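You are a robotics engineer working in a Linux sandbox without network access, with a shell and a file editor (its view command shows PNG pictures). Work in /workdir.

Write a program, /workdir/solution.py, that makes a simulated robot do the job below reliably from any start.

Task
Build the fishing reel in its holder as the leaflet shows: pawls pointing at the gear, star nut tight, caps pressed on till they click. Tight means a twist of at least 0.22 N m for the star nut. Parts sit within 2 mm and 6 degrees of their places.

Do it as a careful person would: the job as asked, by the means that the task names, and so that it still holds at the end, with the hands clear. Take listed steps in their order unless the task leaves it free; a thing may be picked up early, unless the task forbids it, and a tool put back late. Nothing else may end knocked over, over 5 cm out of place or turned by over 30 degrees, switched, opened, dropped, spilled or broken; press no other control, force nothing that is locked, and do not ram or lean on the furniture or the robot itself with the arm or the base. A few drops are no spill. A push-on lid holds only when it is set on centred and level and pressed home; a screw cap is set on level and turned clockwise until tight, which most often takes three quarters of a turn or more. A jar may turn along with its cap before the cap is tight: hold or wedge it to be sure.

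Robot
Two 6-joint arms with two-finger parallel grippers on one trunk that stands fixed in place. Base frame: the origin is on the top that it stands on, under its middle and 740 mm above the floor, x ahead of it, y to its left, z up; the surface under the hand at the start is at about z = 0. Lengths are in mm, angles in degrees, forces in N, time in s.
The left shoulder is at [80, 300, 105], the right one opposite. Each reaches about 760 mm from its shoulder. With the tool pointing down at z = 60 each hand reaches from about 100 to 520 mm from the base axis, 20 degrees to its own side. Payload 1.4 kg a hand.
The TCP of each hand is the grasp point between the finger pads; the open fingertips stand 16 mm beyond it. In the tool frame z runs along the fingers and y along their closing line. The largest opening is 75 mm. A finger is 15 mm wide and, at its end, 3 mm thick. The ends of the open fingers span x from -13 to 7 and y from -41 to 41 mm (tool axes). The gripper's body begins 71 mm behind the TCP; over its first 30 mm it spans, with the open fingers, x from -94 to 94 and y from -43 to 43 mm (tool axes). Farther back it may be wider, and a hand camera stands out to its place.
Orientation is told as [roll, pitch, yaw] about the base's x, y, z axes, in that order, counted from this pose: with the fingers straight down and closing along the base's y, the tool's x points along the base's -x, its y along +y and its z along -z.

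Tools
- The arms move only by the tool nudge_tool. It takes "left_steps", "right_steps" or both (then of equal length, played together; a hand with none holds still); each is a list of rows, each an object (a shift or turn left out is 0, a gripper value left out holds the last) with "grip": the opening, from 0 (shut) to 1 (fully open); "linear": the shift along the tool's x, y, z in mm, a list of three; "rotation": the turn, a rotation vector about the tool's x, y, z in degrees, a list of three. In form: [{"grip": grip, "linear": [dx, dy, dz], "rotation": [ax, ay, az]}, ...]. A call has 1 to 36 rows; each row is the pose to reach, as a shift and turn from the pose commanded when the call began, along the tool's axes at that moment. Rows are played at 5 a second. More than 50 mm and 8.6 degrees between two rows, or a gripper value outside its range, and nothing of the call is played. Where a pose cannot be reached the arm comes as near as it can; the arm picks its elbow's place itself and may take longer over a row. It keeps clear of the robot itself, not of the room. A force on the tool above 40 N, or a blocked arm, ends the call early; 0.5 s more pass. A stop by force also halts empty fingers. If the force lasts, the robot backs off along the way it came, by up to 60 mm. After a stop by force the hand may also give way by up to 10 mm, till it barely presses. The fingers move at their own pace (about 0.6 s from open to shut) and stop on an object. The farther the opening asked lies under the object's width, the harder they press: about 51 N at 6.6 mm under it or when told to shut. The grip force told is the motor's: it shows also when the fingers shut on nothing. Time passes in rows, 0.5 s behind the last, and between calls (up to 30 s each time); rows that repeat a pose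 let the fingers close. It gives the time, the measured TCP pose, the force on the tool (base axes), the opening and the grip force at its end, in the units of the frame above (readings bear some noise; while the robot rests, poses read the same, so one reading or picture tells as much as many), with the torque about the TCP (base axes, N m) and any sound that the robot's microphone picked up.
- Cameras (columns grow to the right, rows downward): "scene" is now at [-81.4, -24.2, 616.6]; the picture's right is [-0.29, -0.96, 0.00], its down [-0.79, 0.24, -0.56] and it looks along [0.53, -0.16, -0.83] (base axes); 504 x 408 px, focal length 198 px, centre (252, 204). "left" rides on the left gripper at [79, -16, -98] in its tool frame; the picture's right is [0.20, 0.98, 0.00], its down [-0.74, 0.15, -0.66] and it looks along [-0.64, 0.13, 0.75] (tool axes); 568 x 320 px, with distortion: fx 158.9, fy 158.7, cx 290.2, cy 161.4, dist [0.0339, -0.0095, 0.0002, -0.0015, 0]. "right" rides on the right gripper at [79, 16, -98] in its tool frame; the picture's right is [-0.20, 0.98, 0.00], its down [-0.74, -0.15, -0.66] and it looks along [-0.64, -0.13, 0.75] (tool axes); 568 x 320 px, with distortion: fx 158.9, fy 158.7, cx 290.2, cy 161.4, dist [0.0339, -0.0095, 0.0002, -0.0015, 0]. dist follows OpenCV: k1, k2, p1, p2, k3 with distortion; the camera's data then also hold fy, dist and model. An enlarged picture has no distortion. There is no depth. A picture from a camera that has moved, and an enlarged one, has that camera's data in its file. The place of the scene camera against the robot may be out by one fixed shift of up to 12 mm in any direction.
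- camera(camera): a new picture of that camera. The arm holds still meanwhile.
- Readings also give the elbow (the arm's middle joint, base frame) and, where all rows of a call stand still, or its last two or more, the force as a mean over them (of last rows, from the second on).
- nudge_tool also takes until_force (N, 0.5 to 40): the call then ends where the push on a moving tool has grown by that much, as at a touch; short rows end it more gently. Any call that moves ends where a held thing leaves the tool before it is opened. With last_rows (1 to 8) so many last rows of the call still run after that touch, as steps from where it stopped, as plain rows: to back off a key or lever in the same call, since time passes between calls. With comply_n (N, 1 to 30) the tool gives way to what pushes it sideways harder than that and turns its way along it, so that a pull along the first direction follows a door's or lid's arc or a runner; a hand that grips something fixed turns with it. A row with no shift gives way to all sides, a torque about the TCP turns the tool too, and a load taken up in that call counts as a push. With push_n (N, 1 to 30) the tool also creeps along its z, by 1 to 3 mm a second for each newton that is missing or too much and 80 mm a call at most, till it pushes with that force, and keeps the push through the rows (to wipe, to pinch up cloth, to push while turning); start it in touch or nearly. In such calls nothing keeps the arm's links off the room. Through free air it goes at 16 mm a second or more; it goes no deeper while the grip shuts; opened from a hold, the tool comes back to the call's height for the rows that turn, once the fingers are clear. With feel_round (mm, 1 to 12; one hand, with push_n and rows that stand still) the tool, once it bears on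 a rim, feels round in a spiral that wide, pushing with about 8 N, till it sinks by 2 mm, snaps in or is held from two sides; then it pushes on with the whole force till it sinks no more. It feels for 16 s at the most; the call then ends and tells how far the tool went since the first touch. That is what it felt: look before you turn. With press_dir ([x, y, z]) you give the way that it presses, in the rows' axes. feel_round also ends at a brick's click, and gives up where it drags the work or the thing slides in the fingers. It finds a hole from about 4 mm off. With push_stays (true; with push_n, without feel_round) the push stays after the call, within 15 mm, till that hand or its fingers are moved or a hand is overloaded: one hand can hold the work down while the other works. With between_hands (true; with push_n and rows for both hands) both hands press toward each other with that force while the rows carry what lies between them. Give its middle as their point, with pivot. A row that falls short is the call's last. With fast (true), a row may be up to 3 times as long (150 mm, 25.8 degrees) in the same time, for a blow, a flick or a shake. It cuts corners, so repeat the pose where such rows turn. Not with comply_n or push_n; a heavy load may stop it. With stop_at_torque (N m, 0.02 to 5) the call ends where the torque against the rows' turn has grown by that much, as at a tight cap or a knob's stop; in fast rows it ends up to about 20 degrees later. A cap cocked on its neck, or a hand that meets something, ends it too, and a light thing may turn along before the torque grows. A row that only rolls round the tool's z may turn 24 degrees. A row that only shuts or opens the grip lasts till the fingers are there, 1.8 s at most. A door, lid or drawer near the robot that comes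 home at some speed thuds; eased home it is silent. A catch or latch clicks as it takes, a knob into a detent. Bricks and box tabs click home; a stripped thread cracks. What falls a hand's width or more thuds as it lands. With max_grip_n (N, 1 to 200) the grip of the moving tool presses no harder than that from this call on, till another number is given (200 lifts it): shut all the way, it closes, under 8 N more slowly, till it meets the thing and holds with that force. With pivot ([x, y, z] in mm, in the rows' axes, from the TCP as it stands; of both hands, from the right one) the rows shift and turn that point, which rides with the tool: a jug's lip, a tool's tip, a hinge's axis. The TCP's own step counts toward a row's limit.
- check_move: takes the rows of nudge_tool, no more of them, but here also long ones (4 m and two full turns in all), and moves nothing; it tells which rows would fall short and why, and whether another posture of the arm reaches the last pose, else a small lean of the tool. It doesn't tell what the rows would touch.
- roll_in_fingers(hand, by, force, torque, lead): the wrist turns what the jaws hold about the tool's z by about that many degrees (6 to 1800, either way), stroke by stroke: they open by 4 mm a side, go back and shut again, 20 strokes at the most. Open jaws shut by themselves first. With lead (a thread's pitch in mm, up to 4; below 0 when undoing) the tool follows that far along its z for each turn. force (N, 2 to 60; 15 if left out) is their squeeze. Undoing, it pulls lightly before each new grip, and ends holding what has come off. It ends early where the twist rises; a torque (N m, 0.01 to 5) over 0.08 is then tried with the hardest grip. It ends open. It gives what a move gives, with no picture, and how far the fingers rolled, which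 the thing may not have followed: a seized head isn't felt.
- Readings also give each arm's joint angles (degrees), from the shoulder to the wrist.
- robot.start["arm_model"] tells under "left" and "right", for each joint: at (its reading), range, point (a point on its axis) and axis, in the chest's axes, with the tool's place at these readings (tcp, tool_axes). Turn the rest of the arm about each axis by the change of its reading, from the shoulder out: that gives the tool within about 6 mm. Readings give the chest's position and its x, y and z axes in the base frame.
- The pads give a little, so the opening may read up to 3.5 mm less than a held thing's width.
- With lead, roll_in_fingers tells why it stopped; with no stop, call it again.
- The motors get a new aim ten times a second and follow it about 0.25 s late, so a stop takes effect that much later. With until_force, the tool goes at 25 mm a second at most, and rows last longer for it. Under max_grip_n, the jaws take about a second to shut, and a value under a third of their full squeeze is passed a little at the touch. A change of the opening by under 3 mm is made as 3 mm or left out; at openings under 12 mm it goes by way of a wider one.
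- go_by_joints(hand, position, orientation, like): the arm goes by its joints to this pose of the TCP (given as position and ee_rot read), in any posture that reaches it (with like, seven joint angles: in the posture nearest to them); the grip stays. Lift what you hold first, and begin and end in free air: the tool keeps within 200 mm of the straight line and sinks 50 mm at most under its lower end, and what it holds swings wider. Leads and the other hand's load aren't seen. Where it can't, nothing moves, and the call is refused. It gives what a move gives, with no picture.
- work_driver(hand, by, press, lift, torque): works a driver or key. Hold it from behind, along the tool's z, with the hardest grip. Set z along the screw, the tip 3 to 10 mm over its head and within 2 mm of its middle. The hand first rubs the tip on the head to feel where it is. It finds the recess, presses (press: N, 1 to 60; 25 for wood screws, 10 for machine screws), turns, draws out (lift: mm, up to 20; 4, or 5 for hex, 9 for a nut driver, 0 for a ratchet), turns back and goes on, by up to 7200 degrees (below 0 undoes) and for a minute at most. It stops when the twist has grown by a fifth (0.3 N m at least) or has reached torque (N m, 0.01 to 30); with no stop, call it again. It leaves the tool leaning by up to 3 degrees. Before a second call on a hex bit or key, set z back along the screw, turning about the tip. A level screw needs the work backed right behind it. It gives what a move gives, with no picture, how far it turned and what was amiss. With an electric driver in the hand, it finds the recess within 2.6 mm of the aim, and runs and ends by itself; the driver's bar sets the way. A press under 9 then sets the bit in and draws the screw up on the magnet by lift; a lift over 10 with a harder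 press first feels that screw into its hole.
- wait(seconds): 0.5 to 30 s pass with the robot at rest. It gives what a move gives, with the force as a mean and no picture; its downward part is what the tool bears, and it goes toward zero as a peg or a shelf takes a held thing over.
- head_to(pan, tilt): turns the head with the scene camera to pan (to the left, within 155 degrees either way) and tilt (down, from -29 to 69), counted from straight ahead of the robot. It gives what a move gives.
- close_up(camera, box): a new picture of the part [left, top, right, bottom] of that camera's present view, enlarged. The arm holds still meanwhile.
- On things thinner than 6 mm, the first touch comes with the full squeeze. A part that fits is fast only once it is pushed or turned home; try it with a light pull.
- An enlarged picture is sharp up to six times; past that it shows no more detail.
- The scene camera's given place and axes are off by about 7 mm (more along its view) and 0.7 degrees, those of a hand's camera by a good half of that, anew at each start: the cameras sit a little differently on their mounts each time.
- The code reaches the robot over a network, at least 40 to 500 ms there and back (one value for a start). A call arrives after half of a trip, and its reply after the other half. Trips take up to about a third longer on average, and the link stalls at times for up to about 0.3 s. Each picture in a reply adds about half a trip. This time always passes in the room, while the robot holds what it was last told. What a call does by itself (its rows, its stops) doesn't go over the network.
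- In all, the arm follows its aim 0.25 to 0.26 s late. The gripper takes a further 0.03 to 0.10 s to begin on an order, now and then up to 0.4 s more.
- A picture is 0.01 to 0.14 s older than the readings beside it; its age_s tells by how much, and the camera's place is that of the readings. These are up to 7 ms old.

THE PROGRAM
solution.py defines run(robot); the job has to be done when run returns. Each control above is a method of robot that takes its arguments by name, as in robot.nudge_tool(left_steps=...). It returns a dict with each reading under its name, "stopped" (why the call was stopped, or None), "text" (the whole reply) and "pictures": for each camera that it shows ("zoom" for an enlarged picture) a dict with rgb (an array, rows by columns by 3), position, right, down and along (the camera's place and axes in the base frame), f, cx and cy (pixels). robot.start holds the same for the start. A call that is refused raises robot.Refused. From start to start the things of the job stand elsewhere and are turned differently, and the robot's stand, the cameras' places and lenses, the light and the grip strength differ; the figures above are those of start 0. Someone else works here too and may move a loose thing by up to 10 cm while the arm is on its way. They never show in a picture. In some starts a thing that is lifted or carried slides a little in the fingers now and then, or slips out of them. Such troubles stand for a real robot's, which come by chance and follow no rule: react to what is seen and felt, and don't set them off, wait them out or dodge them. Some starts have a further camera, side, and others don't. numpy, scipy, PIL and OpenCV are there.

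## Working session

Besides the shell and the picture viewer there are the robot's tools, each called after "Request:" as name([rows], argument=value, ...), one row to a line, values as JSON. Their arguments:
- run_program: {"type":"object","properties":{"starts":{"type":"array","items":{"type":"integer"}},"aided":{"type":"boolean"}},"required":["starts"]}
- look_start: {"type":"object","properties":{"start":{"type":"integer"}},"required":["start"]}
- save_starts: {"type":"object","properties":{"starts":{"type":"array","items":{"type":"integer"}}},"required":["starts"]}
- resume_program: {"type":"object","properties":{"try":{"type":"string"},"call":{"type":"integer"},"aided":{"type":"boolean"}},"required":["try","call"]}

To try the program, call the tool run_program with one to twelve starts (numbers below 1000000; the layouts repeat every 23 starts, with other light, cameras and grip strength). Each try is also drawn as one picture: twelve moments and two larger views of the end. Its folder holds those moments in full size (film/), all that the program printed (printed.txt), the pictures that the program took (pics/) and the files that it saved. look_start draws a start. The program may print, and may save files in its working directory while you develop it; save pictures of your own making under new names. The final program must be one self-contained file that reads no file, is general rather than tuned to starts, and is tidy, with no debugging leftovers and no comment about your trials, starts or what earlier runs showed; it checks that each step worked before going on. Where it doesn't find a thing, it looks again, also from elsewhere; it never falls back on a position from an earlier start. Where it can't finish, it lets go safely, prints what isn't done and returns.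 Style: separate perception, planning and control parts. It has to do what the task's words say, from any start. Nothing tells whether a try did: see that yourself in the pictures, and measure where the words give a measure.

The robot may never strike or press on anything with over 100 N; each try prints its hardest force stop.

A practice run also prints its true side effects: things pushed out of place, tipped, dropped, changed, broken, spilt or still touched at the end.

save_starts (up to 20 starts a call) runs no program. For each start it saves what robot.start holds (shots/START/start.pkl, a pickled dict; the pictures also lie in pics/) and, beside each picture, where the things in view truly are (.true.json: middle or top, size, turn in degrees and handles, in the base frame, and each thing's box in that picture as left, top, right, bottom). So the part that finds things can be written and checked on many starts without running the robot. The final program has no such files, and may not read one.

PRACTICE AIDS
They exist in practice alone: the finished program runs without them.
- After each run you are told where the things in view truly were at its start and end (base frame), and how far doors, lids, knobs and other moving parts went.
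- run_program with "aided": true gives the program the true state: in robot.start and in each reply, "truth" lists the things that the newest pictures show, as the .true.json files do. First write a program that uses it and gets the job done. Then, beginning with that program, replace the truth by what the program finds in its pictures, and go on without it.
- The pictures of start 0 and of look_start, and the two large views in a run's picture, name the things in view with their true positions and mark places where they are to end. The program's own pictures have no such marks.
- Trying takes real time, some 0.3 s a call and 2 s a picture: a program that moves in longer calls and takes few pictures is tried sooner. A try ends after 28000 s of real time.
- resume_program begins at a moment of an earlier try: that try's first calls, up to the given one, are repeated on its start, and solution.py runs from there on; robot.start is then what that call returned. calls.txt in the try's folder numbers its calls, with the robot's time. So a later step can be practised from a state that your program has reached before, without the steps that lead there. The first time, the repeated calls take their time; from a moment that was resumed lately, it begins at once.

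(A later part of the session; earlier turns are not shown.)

```bash
cd /workdir && wc -l src/*.py && cat src/70_job.py
```

```text
    15 src/00_head.py
   122 src/10_geometry.py
    78 src/15_kinematics.py
   271 src/20_solids.py
   182 src/25_parts.py
   252 src/30_vision.py
    43 src/35_cameras.py
   228 src/40_finding.py
   141 src/42_scene.py
   186 src/45_hand_eye.py
   313 src/55_planning.py
   199 src/60_control.py
   417 src/70_job.py
  2447 total

# ======================================================================================================
# Control: the steps of the job
# ======================================================================================================

PARKED = (100, 220, 205, 26)
WORST_PLAN = 9.0
LIGHT_PUSH, FIRM_PUSH = 3.0, 27.0
FREE_TWIST, TIGHT_TWIST = 0.16, 0.5


class Stuck(Exception):
    """The job can't go on."""


class Bench:
    """The robot at the table: looking, travelling, taking things up and setting them down."""

    def __init__(self, robot):
        self.robot = robot
        self.scene = Scene()
        self.arms = [Arm(robot, side) for side in SIDES]
        self.overhead = Camera(robot, "scene")
        self.has_head = "head pan, tilt" in robot.start

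    def other(self, arm):
        return self.arms[1 - self.arms.index(arm)]

    def room(self, arm):
        return Room(self.scene, arm.posture, self.other(arm).posture)

    def station(self, arm, direction, reach, height, lean):
        direction *= arm.linkage.sign
        return arm.linkage.solve(Pose(flat(arm.linkage.base) + reach * heading(direction) + height * UP,
                                      tool_axes(direction, lean)))[0]

    def go(self, arm, joints, opening=None):
        """Takes an arm to joint readings by a free way."""
        other = self.other(arm)
        if arm.load is None and other.load is None and not self.is_parked(other):
            self.park(other)
        load = (arm.load.kind.shape, arm.grasp.part) if arm.load else None
        path = self.room(arm).route(joints, max(arm.gap, opening or 0), load)
        if path is None:
            raise Trouble("no free way for the arm")
        arm.travel(path, opening, 30.0 if load else 42.0)

    def is_parked(self, arm):
        return np.abs(arm.posture.read - self.station(arm, *PARKED)).max() < 6

    def park(self, arm):
        path = self.room(arm).route(self.station(arm, *PARKED), arm.gap)
        if path is None:
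            raise Trouble("no free way for the arm")
        arm.travel(path)

    def start(self):
        """Looks over the table with the arms as they stand and with the arms drawn aside."""
        calibrated = [arm.eye.calibrate() for arm in self.arms]
        self.survey()
        for arm, done in zip(self.arms, calibrated):
            if done:
                arm.eye.look_round(self.scene, flat(arm.tool.p) * [0.9, 0.7, 0], 250.0)
            lifted = Pose(flat(arm.tool.p) + max(arm.tool.p[2], 180) * UP, rot_y(-20) @ arm.tool.R)
            arm.travel([arm.posture.nearest_joints(lifted)[0], self.station(arm, 0, 200, 205, 26)])
            arm.aim_known = False
            done = done or arm.eye.calibrate()
            arm.travel([self.station(arm, *PARKED)])
            if not (done or arm.eye.calibrate()):
                raise Stuck("the fingertips don't show in the hand's camera")
        self.survey()

    def survey(self):
        cells = CELLS[::3, ::3].reshape(-1, 3)
        cells = cells[within_reach(cells)]
        blockers = [(MAST, Pose())] + [blocker for arm in self.arms for blocker in arm.posture.blockers()]
        for pan in (-30, 30) if self.has_head else (0,):
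            if self.has_head:
                self.robot.head_to(pan=pan, tilt=57)
                pose = camera_pose(self.robot.camera(camera="scene")["pictures"]["scene"])
                pictures = self.overhead.take(pose, cells[cells[:, 1] * np.sign(pan) > -200], 4.5)
            else:
                pictures = self.overhead.take(self.overhead.told, cells, 6.0)
            head = [] if self.has_head else [(HEAD, Pose())]
            self.scene.survey(View.stitched(pictures, camera_pose(pictures[0]), blockers + head))

    def inspect(self, arm, point, reach=70.0):
        """Goes to look at a place from near by; returns the things that were seen there."""
        joints = viewpoint(self.room(arm), point, reach)
        if joints is None:
            raise Trouble("no place to look from")
        self.go(arm, joints, 50.0)
        return arm.eye.look_round(self.scene, flat(point), reach)

    def search(self, kind, near):
        """A loose thing of a kind. If none is known, the hands' cameras look over the table."""
        for _ in range(2):
            while not self.scene.loose(kind) and (point := self.scene.least_searched()) is not None:
                self.scene.searched |= np.linalg.norm(CELLS - point, axis=2) < 130
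                try:
                    self.inspect(min(self.arms, key=lambda arm: abs(arm.linkage.reach_to(point) - 350)), point, 170.0)
                except Trouble:
                    pass
            if self.scene.loose(kind):
                return self.scene.loose(kind)[0]
            self.scene.searched[:] = False
        raise Stuck(f"no {kind.name} is to be seen")

    def confirm(self, arm, thing):
        """Goes to look at a thing from near by, and returns it as it is found there."""
        seen = self.inspect(arm, thing.middle, 70.0 + thing.kind.shape.radius / 2)
        seen = [other for other in self.scene.loose(thing.kind) if other in seen]
        if not seen:
            self.scene.things = [other for other in self.scene.things if other is not thing]
            self.scene.searched &= np.linalg.norm(CELLS - thing.pose.p, axis=2) > 130
            raise Trouble(f"the {thing.kind.name} isn't where it was")
        return min(seen, key=lambda other: norm(other.pose.p - thing.pose.p))

    def sight(self, arm, thing, zoom=4.0, **options):
        """Finds a known thing again from where the hand is."""
        view = arm.eye.view(thing.middle + min(thing.kind.shape.radius + 6, 60) * round_directions(8), zoom)
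        others = [other.placed for other in self.scene.near(thing.pose.p, 100, [thing]) if other.kind is not LEAFLET]
        others += [(arm.load.kind.shape, arm.load.pose)] if arm.load else []
        return view and arm.eye.follow(view, thing, others, **options)

    def pick(self, arm, thing, grasp):
        """Takes a thing up and finds how it sits in the fingers."""
        hold, shape = grasp.hold, thing.kind.shape
        zoom = 4.5 if shape.radius < 30 else 2.5
        above = min(shape.height - hold.height, 30.0) + 10
        self.go(arm, arm.posture.nearest_joints((thing.pose @ grasp.part.inverse()).raised(above))[0], grasp.opening)
        for height, lower, play in ((above, above - 6, 3.0), (above - 6, 4.0, 1.0)):
            if not self.sight(arm, thing, zoom, play=play):
                raise Trouble(f"the {thing.kind.name} isn't where it was")
            target = thing.pose @ grasp.part.inverse()
            arm.settle(target.raised(height), within=grasp.spare / 2, tries=2)
            arm.slide(target.raised(lower))
        touched = hold.floor is not None and arm.touch_down(target.raised(hold.floor - hold.height))
        if touched:
            arm.posture.felt(lowest_point(hand_shape(round(arm.gap)), arm.tool), thing.pose.p[2] + hold.floor)
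        if not touched or hold.height > hold.floor:
            arm.settle(target, within=1.0, tries=2)
        else:
            arm.relax()
        arm.close(hold.force)
        if not -4.5 < arm.gap - hold.width < 2.5:
            arm.open(grasp.opening)
            arm.slide(arm.tool.raised(above))
            raise Trouble(f"the fingers missed the {thing.kind.name}")
        part = arm.tool.inverse() @ thing.pose
        part = part.turned(turn_onto(part.axis, part.axis * [1, 0, 1]), part((0, 0, hold.height + 4)))
        grasp.part = part.shifted([0, -part((0, 0, hold.height + 4))[1], 0])
        arm.load, arm.grasp, thing.state = thing, grasp, HELD
        arm.slide(arm.tool.raised(12))
        self.check_load(arm, (1.5, 0.4, 0.4 if touched else 0.9), (0.7, 0.7, 5))

    def check_load(self, arm, shift=(0.3, 0.15, 0.15), turn=(0.3, 0.3, 1.0), view=None):
        """Looks how the load sits in the fingers now."""
        kind, grasp = arm.load.kind, arm.grasp
        if arm.gap < grasp.hold.width - 5:
            self.forget_load(arm)
            raise Trouble(f"the {kind.name} slipped out of the fingers")
        view = view or self.grip_view(arm)
        others = [(other.kind.shape, arm.tool.inverse() @ other.pose) for other in self.scene.near(arm.tool.p, 50)]
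        fit = arm.eye.held(view, kind, grasp.part, shift, turn, others)
        grasp.part = fit.pose
        arm.load.pose = arm.tool @ fit.pose

    def grip_view(self, arm):
        shape = arm.load.kind.shape
        return arm.eye.view(arm.tool([(0, 0, FINGERTIP)]), 4.0 if shape.radius < 30 else 2.0)

    def forget_load(self, arm):
        self.scene.things.remove(arm.load)
        arm.load = arm.grasp = None

    def set_down(self, arm, place, turns=None):
        """Sets the load down on the table."""
        setting = settings_of(self.room(arm), arm.load.kind, arm.grasp, place, 10, 0, turns=turns)
        if setting is None:
            raise Trouble(f"the {arm.load.kind.name} can't be set down")
        place = place @ Pose(R=rot_z(setting.turn))
        self.go(arm, arm.posture.nearest_joints(place.raised(18) @ arm.grasp.part.inverse())[0])
        self.check_load(arm)
        tool = place @ arm.grasp.part.inverse()
        arm.slide(tool.raised(6))
        arm.touch_down(tool.raised(3), 12.0)
        arm.relax()
        thing = arm.load
        self.let_go(arm, LOOSE, thing.kind.shape.height)
        thing.pose, thing.unsure = Pose(flat(thing.pose.p), thing.pose.R), 3.0

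    def let_go(self, arm, state, clear_of):
        """Opens the fingers and draws the hand straight up till its fingertips are above some height."""
        thing, opening = arm.load, arm.grasp.hold.width + 7
        thing.pose, thing.state = thing.pose.levelled(), state
        arm.load = None
        arm.open(opening)
        arm.slide(arm.tool.raised(max(clear_of + 6 - arm.tool((0, 0, FINGERTIP))[2], 5)), 12.0)
        arm.grasp = None


class Builder(Bench):
    """Fits the parts one after the other."""

    def seat_pose(self, seat):
        return self.scene.one(seat.base).pose @ seat.pose

    def best_plan(self, thing, seat):
        """The arm that can best bring a thing to a seat, with cost and grasp; or None."""
        plans = [(plan_move(self.room(arm), thing, self.seat_pose(seat), seat.rise, seat.drop), arm) for arm in self.arms]
        plans = [(arm, *plan) for plan, arm in plans if plan and plan[0] < WORST_PLAN]
        return min(plans, key=lambda plan: plan[1], default=None)

    def fetch(self, seat):
        """Gets a part for a seat into a hand that can fit it."""
        for _ in range(6):
            thing = self.search(seat.kind, self.seat_pose(seat).p)
            plan = self.best_plan(thing, seat)
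            arm = plan[0] if plan else min(self.arms, key=lambda arm: arm.linkage.reach_to(thing.pose.p))
            thing = self.confirm(arm, thing)
            plan = self.best_plan(thing, seat)
            if plan and plan[0] is arm:
                self.pick(arm, thing, plan[2])
                return arm
            if not plan:
                self.bring_nearer(arm, thing, seat)
        raise Trouble(f"the {seat.kind.name} can't be brought to its place")

    def bring_nearer(self, arm, thing, seat):
        """Sets a thing down where, and turned so that, an arm can bring it to its seat."""
        room = self.room(arm)
        for spot in free_spots(self.scene, thing, [other.linkage for other in self.arms], self.seat_pose(seat).p)[:6]:
            turns = [turn for turn in thing.kind.yaws(45) if self.best_plan(Thing(thing.kind, Pose(spot, rot_z(turn))), seat)]
            plan = turns and plan_move(room, thing, Pose(spot), 10, 0, LONG_LEANS, with_twins(thing.kind, turns))
            if plan:
                self.pick(arm, thing, plan[1])
                return self.set_down(arm, Pose(spot), with_twins(thing.kind, turns))
        raise Stuck(f"the {thing.kind.name} can't be taken")

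    def sight_seat(self, arm, seat, but=None):
        """Looks at the load, the holder and the thing that carries the seat."""
        holder, base = self.scene.one(HOLDER), self.scene.one(seat.base)
        near = arm.eye.view(arm.tool([(0, 0, FINGERTIP)]), 4.0 if seat.kind.shape.radius < 30 else 2.0)
        wide = arm.eye.view([holder.middle], 1.8)
        if arm.load:
            self.check_load(arm, view=near)
            for view in (near, wide):
                view.blockers.append((arm.load.kind.shape, arm.grasp.part))
        fitted = [thing for thing in self.scene.things if thing.state == FITTED]
        found = arm.eye.follow(wide, holder, [thing.placed for thing in fitted], 0.25, holder.unsure / 2, 0.5)
        holder.unsure = 0.4
        if base is not holder:
            others = [thing.placed for thing in fitted if thing is not base]
            found = arm.eye.follow(wide, base, others, 0.2, 0.7, 2.0) or found
            found = arm.eye.follow(near, base, others, 0.2, 0.7, 1.0) or found
        if not found:
            raise Trouble(f"the {base.kind.name} doesn't show")

    def insert(self, arm, seat):
        """Brings the load over its seat, lines it up by sight and lowers it."""
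        kind = arm.load.kind
        way = bearing_of(-arm.grasp.part.inverse().R[:, 0])
        setting = settings_of(self.room(arm), kind, arm.grasp, self.seat_pose(seat), seat.rise, seat.drop)
        if setting is None:
            raise Stuck(f"the {kind.name} can't be brought to its place")

        def tool(height):
            return (self.seat_pose(seat) @ Pose(R=rot_z(setting.turn))).raised(height) @ arm.grasp.part.inverse()

        over = HOLDER_TOP + SPINDLE_TOP - self.seat_pose(seat).p[2] if seat.base is not HOLDER else seat.rise
        self.go(arm, arm.posture.nearest_joints(tool(over + 15))[0])
        if over > seat.rise:
            self.sight_seat(arm, seat)
            arm.settle(tool(over + 8), within=2.5, tries=1)
            arm.slide(tool(seat.rise + 12), 15.0)
        for attempt in range(4):
            for height in (7, 2.5) if attempt == 0 else (2.5,):
                self.sight_seat(arm, seat)
                arm.slide(tool(seat.rise + height))
            self.sight_seat(arm, seat)
            arm.settle(tool(seat.rise + 2), arm.grasp.part.p)
            depth = max(seat.rise - 7, setting.short - 1)
            arm.slide(tool(depth), 3.0, free=False)
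            if kind is NUT or self.height_over(arm, seat) < seat.rise - 3.5:
                break
            arm.slide(tool(seat.rise + 4), free=False)
        else:
            raise Stuck(f"the {kind.name} won't go on")
        if kind is NUT:
            return self.screw_on(arm, seat)
        arm.clicks = 0
        lowered = arm.lower(tool(setting.short))
        if seat.firm:
            arm.press(tool(setting.short), FIRM_PUSH, 0.0 if setting.short else 8.0)
        elif not setting.short or not lowered and self.height_over(arm, seat) > seat.drop + 3:
            arm.press(tool(setting.short), LIGHT_PUSH if self.height_over(arm, seat) < 3 else FIRM_PUSH / 2)
        arm.relax()
        thing = arm.load
        self.let_go(arm, FITTED, self.seat_pose(seat).p[2] + max(seat.rise, kind.shape.height + setting.short))
        thing.pose, thing.unsure = self.seat_pose(seat) @ Pose(R=rot_z(setting.turn)), 1.0
        self.see_home(arm, seat, thing)

    def see_home(self, arm, seat, thing):
        """Looks whether a part sits on its seat, and presses it down while it doesn't."""
        for presses in range(3):
            off = self.measure(arm, seat, thing)
            silent = seat.kind in CLICKING and not arm.clicks
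            if off and off.p[2] < 1.3 and not silent or presses == 2:
                thing.pose = Pose(self.seat_pose(seat).p, thing.pose.R)
                return
            self.press_home(arm, seat, thing)

    def press_home(self, arm, seat, thing):
        """Presses on a part from above with the fingertips."""
        clear = max(seat.rise - seat.kind.shape.height, seat.drop) + 8
        place = Pose(self.seat_pose(seat).p, thing.pose.R)
        clear = max(clear, thing.pose.p[2] - place.p[2] + 8)
        tool = plan_press(self.room(arm), seat.kind, place, clear)
        if tool is None:
            raise Stuck(f"the {seat.kind.name} can't be pressed home")
        self.go(arm, arm.posture.nearest_joints(tool.raised(clear))[0], PRESSING_GAPS[seat.kind])
        self.sight_seat(arm, seat)
        arm.settle(tool.raised(clear - 4), within=0.8)
        arm.lower(tool)
        arm.press(tool, FIRM_PUSH if seat.firm else FIRM_PUSH / 2, 8.0)
        arm.relax()
        arm.slide(tool.raised(clear), 12.0)

    def measure(self, arm, seat, thing):
        """Looks how a part sits; returns its pose in its seat's frame, or None if it doesn't show there."""
        self.sight_seat(arm, seat, thing)
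        place, shape = Pose(self.seat_pose(seat).p, thing.pose.R), thing.kind.shape
        heights = np.arange(-2, seat.rise + 3, 2.0)
        view = arm.eye.view([place.p + z * UP for z in (0, shape.height + seat.rise)], 4.5 if shape.radius < 30 else 2.0)
        view = view.moved(arm.tool).around(np.concatenate([place.raised(z)(shape.corners) for z in heights[[0, -1]]]), 5, 5.0)
        others = [other.placed for other in self.scene.things if other.state == FITTED and other is not thing]
        doubt = Doubt(spread((0.6, 0.6, 2), (1, 1, 8)))
        turns = (0, -15, 15, 30) if thing.kind is NUT else (0, -20, 20) if thing.kind is PAWL else (0,)
        poses = [place.raised(z).turned(rot_z(turn)) for z in heights for turn in turns]
        fits = [refine([view], shape, pose, pose, doubt, others, (4.0, 2.0, 1.2), 4.0) for pose in poses]
        best = max(fits, key=lambda fit: fit.score * math.sqrt(fit.count))
        self.last = view, best, fits
        if best.score < 0.3:
            return None
        thing.pose = Pose(flat(place.p) + best.pose.p[2] * UP, rot_z(best.pose.yaw))
        return self.seat_pose(seat).inverse() @ best.pose

    def height_over(self, arm, seat):
        return arm.load.pose.p[2] - self.seat_pose(seat).p[2]

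    def screw_on(self, arm, seat):
        """Sets the nut on its thread and turns it stroke by stroke, till it is tight in two grips."""
        nut, tight = arm.load, 0
        arm.press(arm.tool.raised(-10), 5.0)
        for _ in range(40):
            tight = tight + 1 if self.stroke(arm, seat) else 0
            arm.relax()
            nut.pose, nut.state = Pose(flat(self.seat_pose(seat).p) + nut.pose.p[2] * UP, rot_z(nut.pose.yaw)), FITTED
            arm.load = None
            arm.open(62)
            if tight == 2:
                return arm.slide(arm.tool.raised(35), 12.0)
            self.grip_nut(arm, seat, nut)
        raise Stuck("the star nut doesn't get tight")

    def stroke(self, arm, seat):
        """Turns the nut as far as the wrist allows, in ever shorter steps; tells whether it got tight."""
        axis = self.seat_pose(seat).p
        tool = Pose(flat(axis) + (arm.load.pose.p[2] - 1) * UP, rot_z(arm.load.pose.yaw)) @ arm.grasp.part.inverse()
        left, twists = free_swing(self.room(arm), tool, axis, arm.gap), [0.0]
        arm.slide(tool, free=False, push=5.0)
        while left > 0 and min(twists[-2:]) < TIGHT_TWIST and arm.gap > arm.grasp.hold.width - 3:
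            step = min(left, 8 if twists[-1] > FREE_TWIST else 24 if self.height_over(arm, seat) < 3 else 70)
            tool = tool.raised(arm.tool.p[2] - 0.3 - tool.p[2])
            if not arm.swing(tool, axis, -step, 5.0):
                break
            tool, left = tool.turned(rot_z(-step), axis), left - step
            twists.append(arm.twist)
        return min(twists[-2:]) >= TIGHT_TWIST

    def grip_nut(self, arm, seat, nut):
        """Swings the open hand back over the nut, and grips it across its points."""
        room, axis = self.room(arm), nut.pose.p
        grasps = [Grasp(SPANNER_HOLD, way, 0) for way in SPANNER_HOLD.ways]
        grasp = max(grasps, key=lambda grasp: free_swing(room, nut.pose @ grasp.part.inverse(), axis, 62))
        start = Pose(axis, rot_z(bearing_of(-arm.tool.R[:, 0]) - grasp.way)).raised(6) @ grasp.part.inverse()
        arm.slide(start)
        arm.swing(start, axis, (nut.pose.yaw + grasp.way - bearing_of(-start.R[:, 0]) + 40) % 360 - 40)
        if not self.measure(arm, seat, nut):
            raise Trouble("the star nut doesn't show on the spindle")
        arm.slide(nut.pose @ grasp.part.inverse(), opening=52)
        arm.settle(nut.pose @ grasp.part.inverse(), within=0.8, tries=2)
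        arm.close(200.0)
        part = arm.tool.inverse() @ nut.pose
        grasp.part = part.shifted([0, -part.p[1], 0])
        arm.load, arm.grasp, nut.state = nut, grasp, HELD

    def fit(self, seat):
        for _ in range(4):
            try:
                return self.insert(self.fetch(seat), seat)
            except Trouble as trouble:
                print("again:", trouble)
                if any(arm.load for arm in self.arms):
                    raise Stuck(str(trouble))
        raise Stuck(f"the {seat.kind.name} isn't fitted")


def run(robot):
    builder = Builder(robot)
    try:
        builder.start()
        for seat in SEATS:
            builder.fit(seat)
    except Stuck as stuck:
        print("not done:", stuck)
```

```bash
cd /workdir && cat src/55_planning.py
```

```text
# ======================================================================================================
# Planning: how each part is held, where it goes, and how the arm gets there
# ======================================================================================================

LEANS = (10, 17, 3, 24, 31, -8, 38, 44)
LONG_LEANS = LEANS + (50,)
ALL_WAYS = tuple(range(0, 360, 15))


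class Hold:
    """A way to hold a kind: the hand's directions in the part's frame, the part's width between the fingers,
    the height of the fingertips' lowest corner on it, and the height of what they can touch first, if anything."""

    def __init__(self, ways, width, height=0.0, floor=0.0, force=200.0):
        self.ways, self.width, self.height, self.floor, self.force = ways, width, height, floor, force

    def tool(self, way, lean):
        """The tool's pose in the part's frame."""
        axes = tool_axes(way, lean)
        tips = 0.06 * lean * heading(way) + (self.height + 6.4 * abs(math.sin(math.radians(lean)))) * UP
        return Pose(tips - FINGERTIP * axes[:, 2], axes)


HOLDS = {
    PLATE: [Hold(ALL_WAYS, 12, 45, None)],
    PAWL: [Hold(tuple(half + k for half in (0, 180) for k in (-24, -12, 0, 12, 24)), 14.8)],
    GEAR: [Hold(tuple(11.25 + 22.5 * k for k in range(16)), 36.3)],
    BEARING: [Hold(ALL_WAYS, 24, 0.8)],
    SPOOL: [Hold(ALL_WAYS, 35.8, 23.65, 23.65)],
    WASHER: [Hold(ALL_WAYS, 34, -2.0, None, 12.0)],
    PRESSURE_PLATE: [Hold(ALL_WAYS, 34)],
    SLEEVE: [Hold(ALL_WAYS, 20)],
    NUT: [Hold(tuple(range(30, 360, 60)), 44, 1.5)],
    SPINDLE_CAP: [Hold(ALL_WAYS, 19, 1.5)],
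    HANDLE: [Hold(ALL_WAYS, 18, 9, None)],
    HANDLE_CAP: [Hold(ALL_WAYS, 16, 1.5)],
    GUARD: [Hold((0, 180), 11.8, 28, None), Hold((90, 270), 45.6, 30, None)],
}
SPANNER_HOLD = Hold(tuple(range(0, 360, 60)), 38, -1.5)
PRESSING_GAPS = {PLATE: 0, PAWL: 10, GEAR: 17, BEARING: 16, SPOOL: 28, WASHER: 20, PRESSURE_PLATE: 20, SLEEVE: 15.5,
                 SPINDLE_CAP: 0, HANDLE: 11.5, HANDLE_CAP: 0, GUARD: 0}


class Seat:
    """A part's place on another thing. The part goes straight down onto it from the entry height,
    and may be let go up to the drop above it. A firm seat is a push fit."""

    def __init__(self, kind, base, x, y, z, entry, yaw=0.0, drop=0.0, firm=False):
        self.kind, self.base, self.pose = kind, base, Pose.upright(x, y, z, yaw)
        self.rise, self.drop, self.firm = entry - z, drop, firm


SEATS = [
    Seat(PLATE, HOLDER, 0, 0, HOLDER_TOP, 30),
    Seat(PAWL, PLATE, PAWL_PIN, 0, 5.8, PAWL_PIN_TOP, 180, drop=5),
    Seat(PAWL, PLATE, -PAWL_PIN, 0, 5.8, PAWL_PIN_TOP, drop=5),
    Seat(GEAR, PLATE, 0, 0, 7.0, SPINDLE_TOP, drop=24),
    Seat(BEARING, PLATE, 0, 0, 16.0, SPINDLE_TOP, drop=12, firm=True),
    Seat(SPOOL, PLATE, 0, 0, 18.0, SPINDLE_TOP, 20),
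    Seat(BEARING, PLATE, 0, 0, 46.0, SPINDLE_TOP, drop=12, firm=True),
    Seat(WASHER, PLATE, 0, 0, 54.0, SPINDLE_TOP, drop=7),
    Seat(PRESSURE_PLATE, PLATE, 0, 0, 57.0, SPINDLE_TOP, drop=3),
    Seat(SLEEVE, PLATE, 0, 0, 65.0, SPINDLE_TOP, drop=3),
    Seat(NUT, PLATE, 0, 0, 77.0, SPINDLE_TOP),
    Seat(SPINDLE_CAP, PLATE, 0, 0, 89.0, SPINDLE_TOP, firm=True),
    Seat(HANDLE, SPOOL, HANDLE_PIN, 0, 23.65, HANDLE_PIN_TOP, drop=3),
    Seat(HANDLE, SPOOL, -HANDLE_PIN, 0, 23.65, HANDLE_PIN_TOP, drop=3),
    Seat(HANDLE_CAP, SPOOL, HANDLE_PIN, 0, 49.0, HANDLE_PIN_TOP, firm=True),
    Seat(HANDLE_CAP, SPOOL, -HANDLE_PIN, 0, 49.0, HANDLE_PIN_TOP, firm=True),
    Seat(GUARD, PLATE, 0, GUARD_PINS, 4.6, GUARD_PIN_TOP),
]
CLICKING = (SPINDLE_CAP, HANDLE_CAP)


class Grasp:
    """A hold with one direction and lean: the part's pose in the tool's frame, and the room on each side of it."""

    def __init__(self, hold, way, lean, spare=6.0):
        self.hold, self.way, self.lean, self.spare = hold, way, lean, spare
        self.part = hold.tool(way, lean).inverse()

    @property
    def opening(self):
        return self.hold.width + 2 * self.spare


class Room:
    """The free room for one arm, among the things of the scene, the robot's trunk and its other arm."""

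    def __init__(self, scene, posture, other):
        self.posture = posture
        shapes = [thing.placed for thing in scene.things if thing.state != HELD] + other.blockers()
        trunk = np.concatenate([FEET.solids[0].cloud(6.0)[k] for k in range(0, 20)] + MAST.solids[0].cloud(0))
        self.points = np.concatenate([pose(shape.cloud) for shape, pose in shapes] + [scene.clutter, trunk])
        self.tree = cKDTree(self.points)

    def around_hand(self, tool, gap, above=-FAR, load=None):
        """The distance from the hand, and from its load, to the nearest point above some height."""
        points = self.points[self.tree.query_ball_point(tool((-10, 0, -45)), 150)]
        points = points[points[:, 2] > above]
        least = tool(camera_shape(self.posture.linkage.sign).corners)[:, 2].min()
        least = min(least, tool(hand_shape(round(gap)).pieces[-1])[:, 2].min())
        if len(points):
            local = tool.inverse()(points)
            shapes = [(hand_shape(round(gap)), local), (camera_shape(self.posture.linkage.sign), local)]
            shapes += [(load[0], load[1].inverse()(local))] if load else []
            least = min([least] + [shape.distances(inner).min() for shape, inner in shapes])
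        return float(least)

    def around_arm(self, joints):
        rods = self.posture.linkage.links(joints + self.posture.errors[:6])
        least = min(min(rod.a[2], rod.b[2]) - rod.radius for rod in rods)
        for rod in rods:
            near = self.tree.query_ball_point((rod.a + rod.b) / 2, norm(rod.b - rod.a) / 2 + rod.radius + 20)
            least = min([least] + ([rod.distances(self.points[near]).min()] if near else []))
        return float(min(least, self.off_own_foot(joints)))

    def off_own_foot(self, joints):
        linkage, tool = self.posture.linkage, self.posture.tool_at(joints)
        if linkage.reach_to(tool.p) > 330:
            return FAR
        hand = tool(np.concatenate([camera_shape(linkage.sign).corners, hand_shape(30).corners]))
        return min(rod.distances(hand).min() for rod in (Capsule(flat(linkage.base), linkage.base, 45), linkage.links(joints)[0]))

    def around(self, joints, gap, load=None):
        tool = self.posture.tool_at(joints)
        lowest = min(lowest_point(hand_shape(round(gap)), tool)[2], lowest_point(load[0], tool @ load[1])[2] if load else FAR)
        return min(self.around_hand(tool, gap, load=load), self.around_arm(joints), lowest)

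    def effort(self, tool, least_room=3.0):
        """How awkward a pose is for the arm; infinite where it can't be taken."""
        joints, room = self.posture.nearest_joints(tool)
        if room < least_room:
            return math.inf
        shunned = sum(4 * math.exp(-(norm(tool.p - pose.p) / 50) ** 2 - (tool.turn_to(pose) / 25) ** 2)
                      for pose in self.posture.shunned)
        return (max(0.0, 10 - room) / 4 + abs(joints[4]) / 40 + (joints[5] / 100) ** 2 + shunned
                + max(0.0, 36 - self.off_own_foot(joints)) / 10)

    def tightness(self, tool, gap, wanted, least):
        """How cramped it is for a hand that comes straight down to a pose; infinite where it doesn't fit."""
        room = self.around_hand(tool, gap, lowest_point(hand_shape(round(gap)), tool)[2] + wanted / 2)
        if room < least or self.around_arm(self.posture.nearest_joints(tool)[0]) < 3:
            return math.inf
        return 3 * max(0.0, wanted - room) / wanted

    def route(self, goal, gap, load=None):
        """Joint angles to pass on the way to a goal, as low as is safe, or None if no way is free."""
        start, linkage = self.posture.read, self.posture.linkage
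        ends = [(self.posture.tool_at(joints), self.around(joints, gap, load)) for joints in (start, goal)]

        def lifted(tool, height, reach=FAR):
            inward = max(0.0, linkage.reach_to(tool.p) - reach) * heading(linkage.direction_to(tool.p))
            return self.posture.nearest_joints(tool.raised(max(0.0, height - tool.p[2])).shifted(-inward))[0]

        def spare_room(path, bar):
            worst = FAR
            for a, b in zip(path, path[1:]):
                steps = 1 + int(norm(linkage.tool(a).p - linkage.tool(b).p) / 20 + np.abs(b - a).max() / 8)
                for joints in np.linspace(a, b, steps + 1)[1:]:
                    place = self.posture.tool_at(joints).p
                    needed = min([16.0] + [room - 2 + 0.3 * norm(place - tool.p) for tool, room in ends])
                    worst = min(worst, self.around(joints, gap, load) - needed)
                    if worst < bar:
                        return worst
            return worst

        best, most = None, -9.0
        (here, _), (there, _) = ends
        for height, reaches in itertools.product((0, 70, 100, 135, 170, 210, 260), ((), (0,), (1,), (0, 1))):
            path = [start, lifted(here, height)] + [lifted((here, there)[end], height, 220) for end in reaches]
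            path += [lifted(there, height), goal]
            room = spare_room(path, most)
            if room > most:
                best, most = [b for a, b in zip(path, path[1:]) if np.abs(b - a).max() > 0.01], room
            if most >= 0:
                break
        return best


def lowest_point(shape, pose):
    corners = pose(shape.corners)
    return corners[corners[:, 2].argmin()]


def grasps_of(room, thing, leans):
    """The grasps that an arm can take on a thing as it stands, each with its cost, the best first."""
    found = []
    for hold in HOLDS[thing.kind]:
        for way, lean in itertools.product(hold.ways, leans):
            tool = thing.pose @ hold.tool(way, lean)
            cost = abs(lean - 10) / 12 + room.effort(tool) + 0.3 * room.effort(tool.raised(15), 1.0)
            if cost < math.inf and thing.kind.shape.distances(hold.tool(way, lean)(fingertips(hold.width + 2))).min() > -0.5:
                found.append((cost, Grasp(hold, way, lean)))
    return sorted(found, key=lambda item: item[0])


def fingertips(gap):
    return np.concatenate([piece for piece in hand_shape(round(gap)).pieces[:-1]])


def crowding(room, thing, grasp):
    """How cramped a grasp is. The fingers open less wide where that helps."""
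    options = []
    for spare in (6.0, 3.5):
        cost = room.tightness(thing.pose @ grasp.part.inverse(), grasp.hold.width + 2 * spare, min(spare, 5.0), 1.5)
        options.append((cost + (6 - spare) / 2, spare))
        if cost == 0:
            break
    cost, grasp.spare = min(options)
    return cost


class Setting:
    """How a held part is set down: its pose there, and how far above that the hand has to let go."""

    def __init__(self, turn, short, cost):
        self.turn, self.short, self.cost = turn, short, cost


def settings_of(room, kind, grasp, place, rise, drop, known=None, turns=None):
    """The best way to set a held part straight down on a place from some height, or None."""
    known = {} if known is None else known
    period = kind.period or 15
    options = []
    for turn in np.arange(0, 360, period) if turns is None else turns:
        key = (round(grasp.way + turn) % 360, grasp.lean, grasp.hold)
        if key not in known:
            tool = place @ Pose(R=rot_z(turn)) @ grasp.part.inverse()
            known[key] = (0.0, 0.5 * room.effort(tool) + room.effort(tool.raised(rise + 8)))
            if known[key][1] < math.inf:
                shorts = np.linspace(0, drop, 1 + min(int(drop / 2), 5))
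                costs = [short / 10 + max(room.tightness(tool.raised(short), grasp.hold.width + wider, 5.0, 1.5)
                                          for wider in (0, 7)) for short in shorts]
                known[key] = (shorts[np.argmin(costs)], known[key][1] + min(costs))
        options.append(Setting(turn, *known[key]))
    best = min(options, key=lambda setting: setting.cost)
    return best if best.cost < math.inf else None


def plan_move(room, thing, place, rise, drop, leans=LEANS, turns=None):
    """The best grasp that lets an arm take a thing and set it on a place: cost and grasp, or None."""
    best, known = None, {}
    for cost, grasp in grasps_of(room, thing, leans):
        if best and cost + 0.5 > best[0]:
            break
        setting = settings_of(room, thing.kind, grasp, place, rise, drop, known, turns)
        if setting and (best is None or cost + setting.cost < best[0]):
            cost += setting.cost + crowding(room, thing, grasp)
            if cost < (best[0] if best else math.inf):
                best = (cost, grasp)
    return best


def plan_press(room, kind, place, rise):
    """The tool's pose with its fingertips on top of a part in its place, or None."""
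    height, options = min(kind.shape.height, 36.0) if kind is SPOOL else kind.shape.height, []
    for way, lean in itertools.product(ALL_WAYS, LEANS):
        tool = place @ Hold((), 0, height).tool(way, lean).shifted(0.17 * np.sign(lean) * min(abs(lean), 24) * heading(way))
        options.append((abs(lean - 3) / 12 + room.effort(tool) + room.effort(tool.raised(rise)), tool))
    for cost, tool in sorted(options, key=lambda option: option[0]):
        if cost < math.inf and room.tightness(tool, PRESSING_GAPS[kind] + 3, 5.0, 1.5) < math.inf:
            return tool
    return None


def free_swing(room, tool, about, gap):
    """How far the hand can turn clockwise about an upright axis."""
    for angle in range(0, 220, 10):
        turned = tool.turned(rot_z(-angle), about)
        if room.effort(turned) + room.effort(turned.raised(12), 1.0) == math.inf or room.tightness(turned.raised(8), gap, 5.0, 1.5) == math.inf:
            return angle - 10
    return 210


def viewpoint(room, point, distance, gap=50.0):
    """Joint angles from which the hand's camera looks down on a point from about some distance, or None."""
    linkage = room.posture.linkage
    options = []
    for turn, lean, (back, height) in itertools.product((0, -25, 25, -50, 50, -80, 80), (5, 20, 35, 50),
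                                                        ((35, 75), (55, 110), (85, 145), (130, 150), (190, 170), (260, 200))):
        direction = linkage.direction_to(point) + turn
        tool = Pose(point - back * heading(direction) + height * UP, tool_axes(direction, lean))
        options.append((room.effort(tool) + lean / 25 + abs(math.hypot(back, height) - distance) / 30, tool))
    for cost, tool in sorted(options, key=lambda option: option[0]):
        joints = room.posture.nearest_joints(tool)[0]
        if cost < math.inf and room.around(joints, gap) > 22:
            return joints
    return None


def with_twins(kind, turns):
    """Some turns of a kind, with all those after which it looks the same."""
    return [turn + twin for turn in turns for twin in np.arange(0, 360, kind.period or 15)]


def free_spots(scene, thing, linkages, goal):
    """Places on the bare table with room around them, the handiest for both arms and for a goal first."""
    taken = ~ndimage.binary_closing(scene.bare, iterations=2) | scene.unknown
    for shape, pose in [(FEET, Pose())] + [other.placed for other in scene.things if other.state != HELD]:
        taken |= (shape.distances(pose.inverse()(CELLS.reshape(-1, 3))) < 6).reshape(taken.shape)
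    room = CELL * ndimage.distance_transform_edt(~taken) - thing.kind.shape.radius
    reaches = [np.linalg.norm((CELLS - linkage.base)[..., :2], axis=2) for linkage in linkages]
    awkward = [np.maximum(np.abs(reach - 320) - 90, 0) for reach in reaches]
    users = {int(np.argmin([linkage.reach_to(point) for linkage in linkages])) for point in (thing.pose.p, goal)}
    cost = sum(awkward[user] for user in users) + 3 * np.maximum(55 - room, 0) + 0.1 * np.linalg.norm(CELLS - goal, axis=2)
    cost[room < 8] = math.inf
    spots = []
    while len(spots) < 12 and cost.min() < 400:
        spots.append(CELLS.reshape(-1, 3)[cost.argmin()])
        cost[np.linalg.norm(CELLS - spots[-1], axis=2) < 45] = math.inf
    return spots
```

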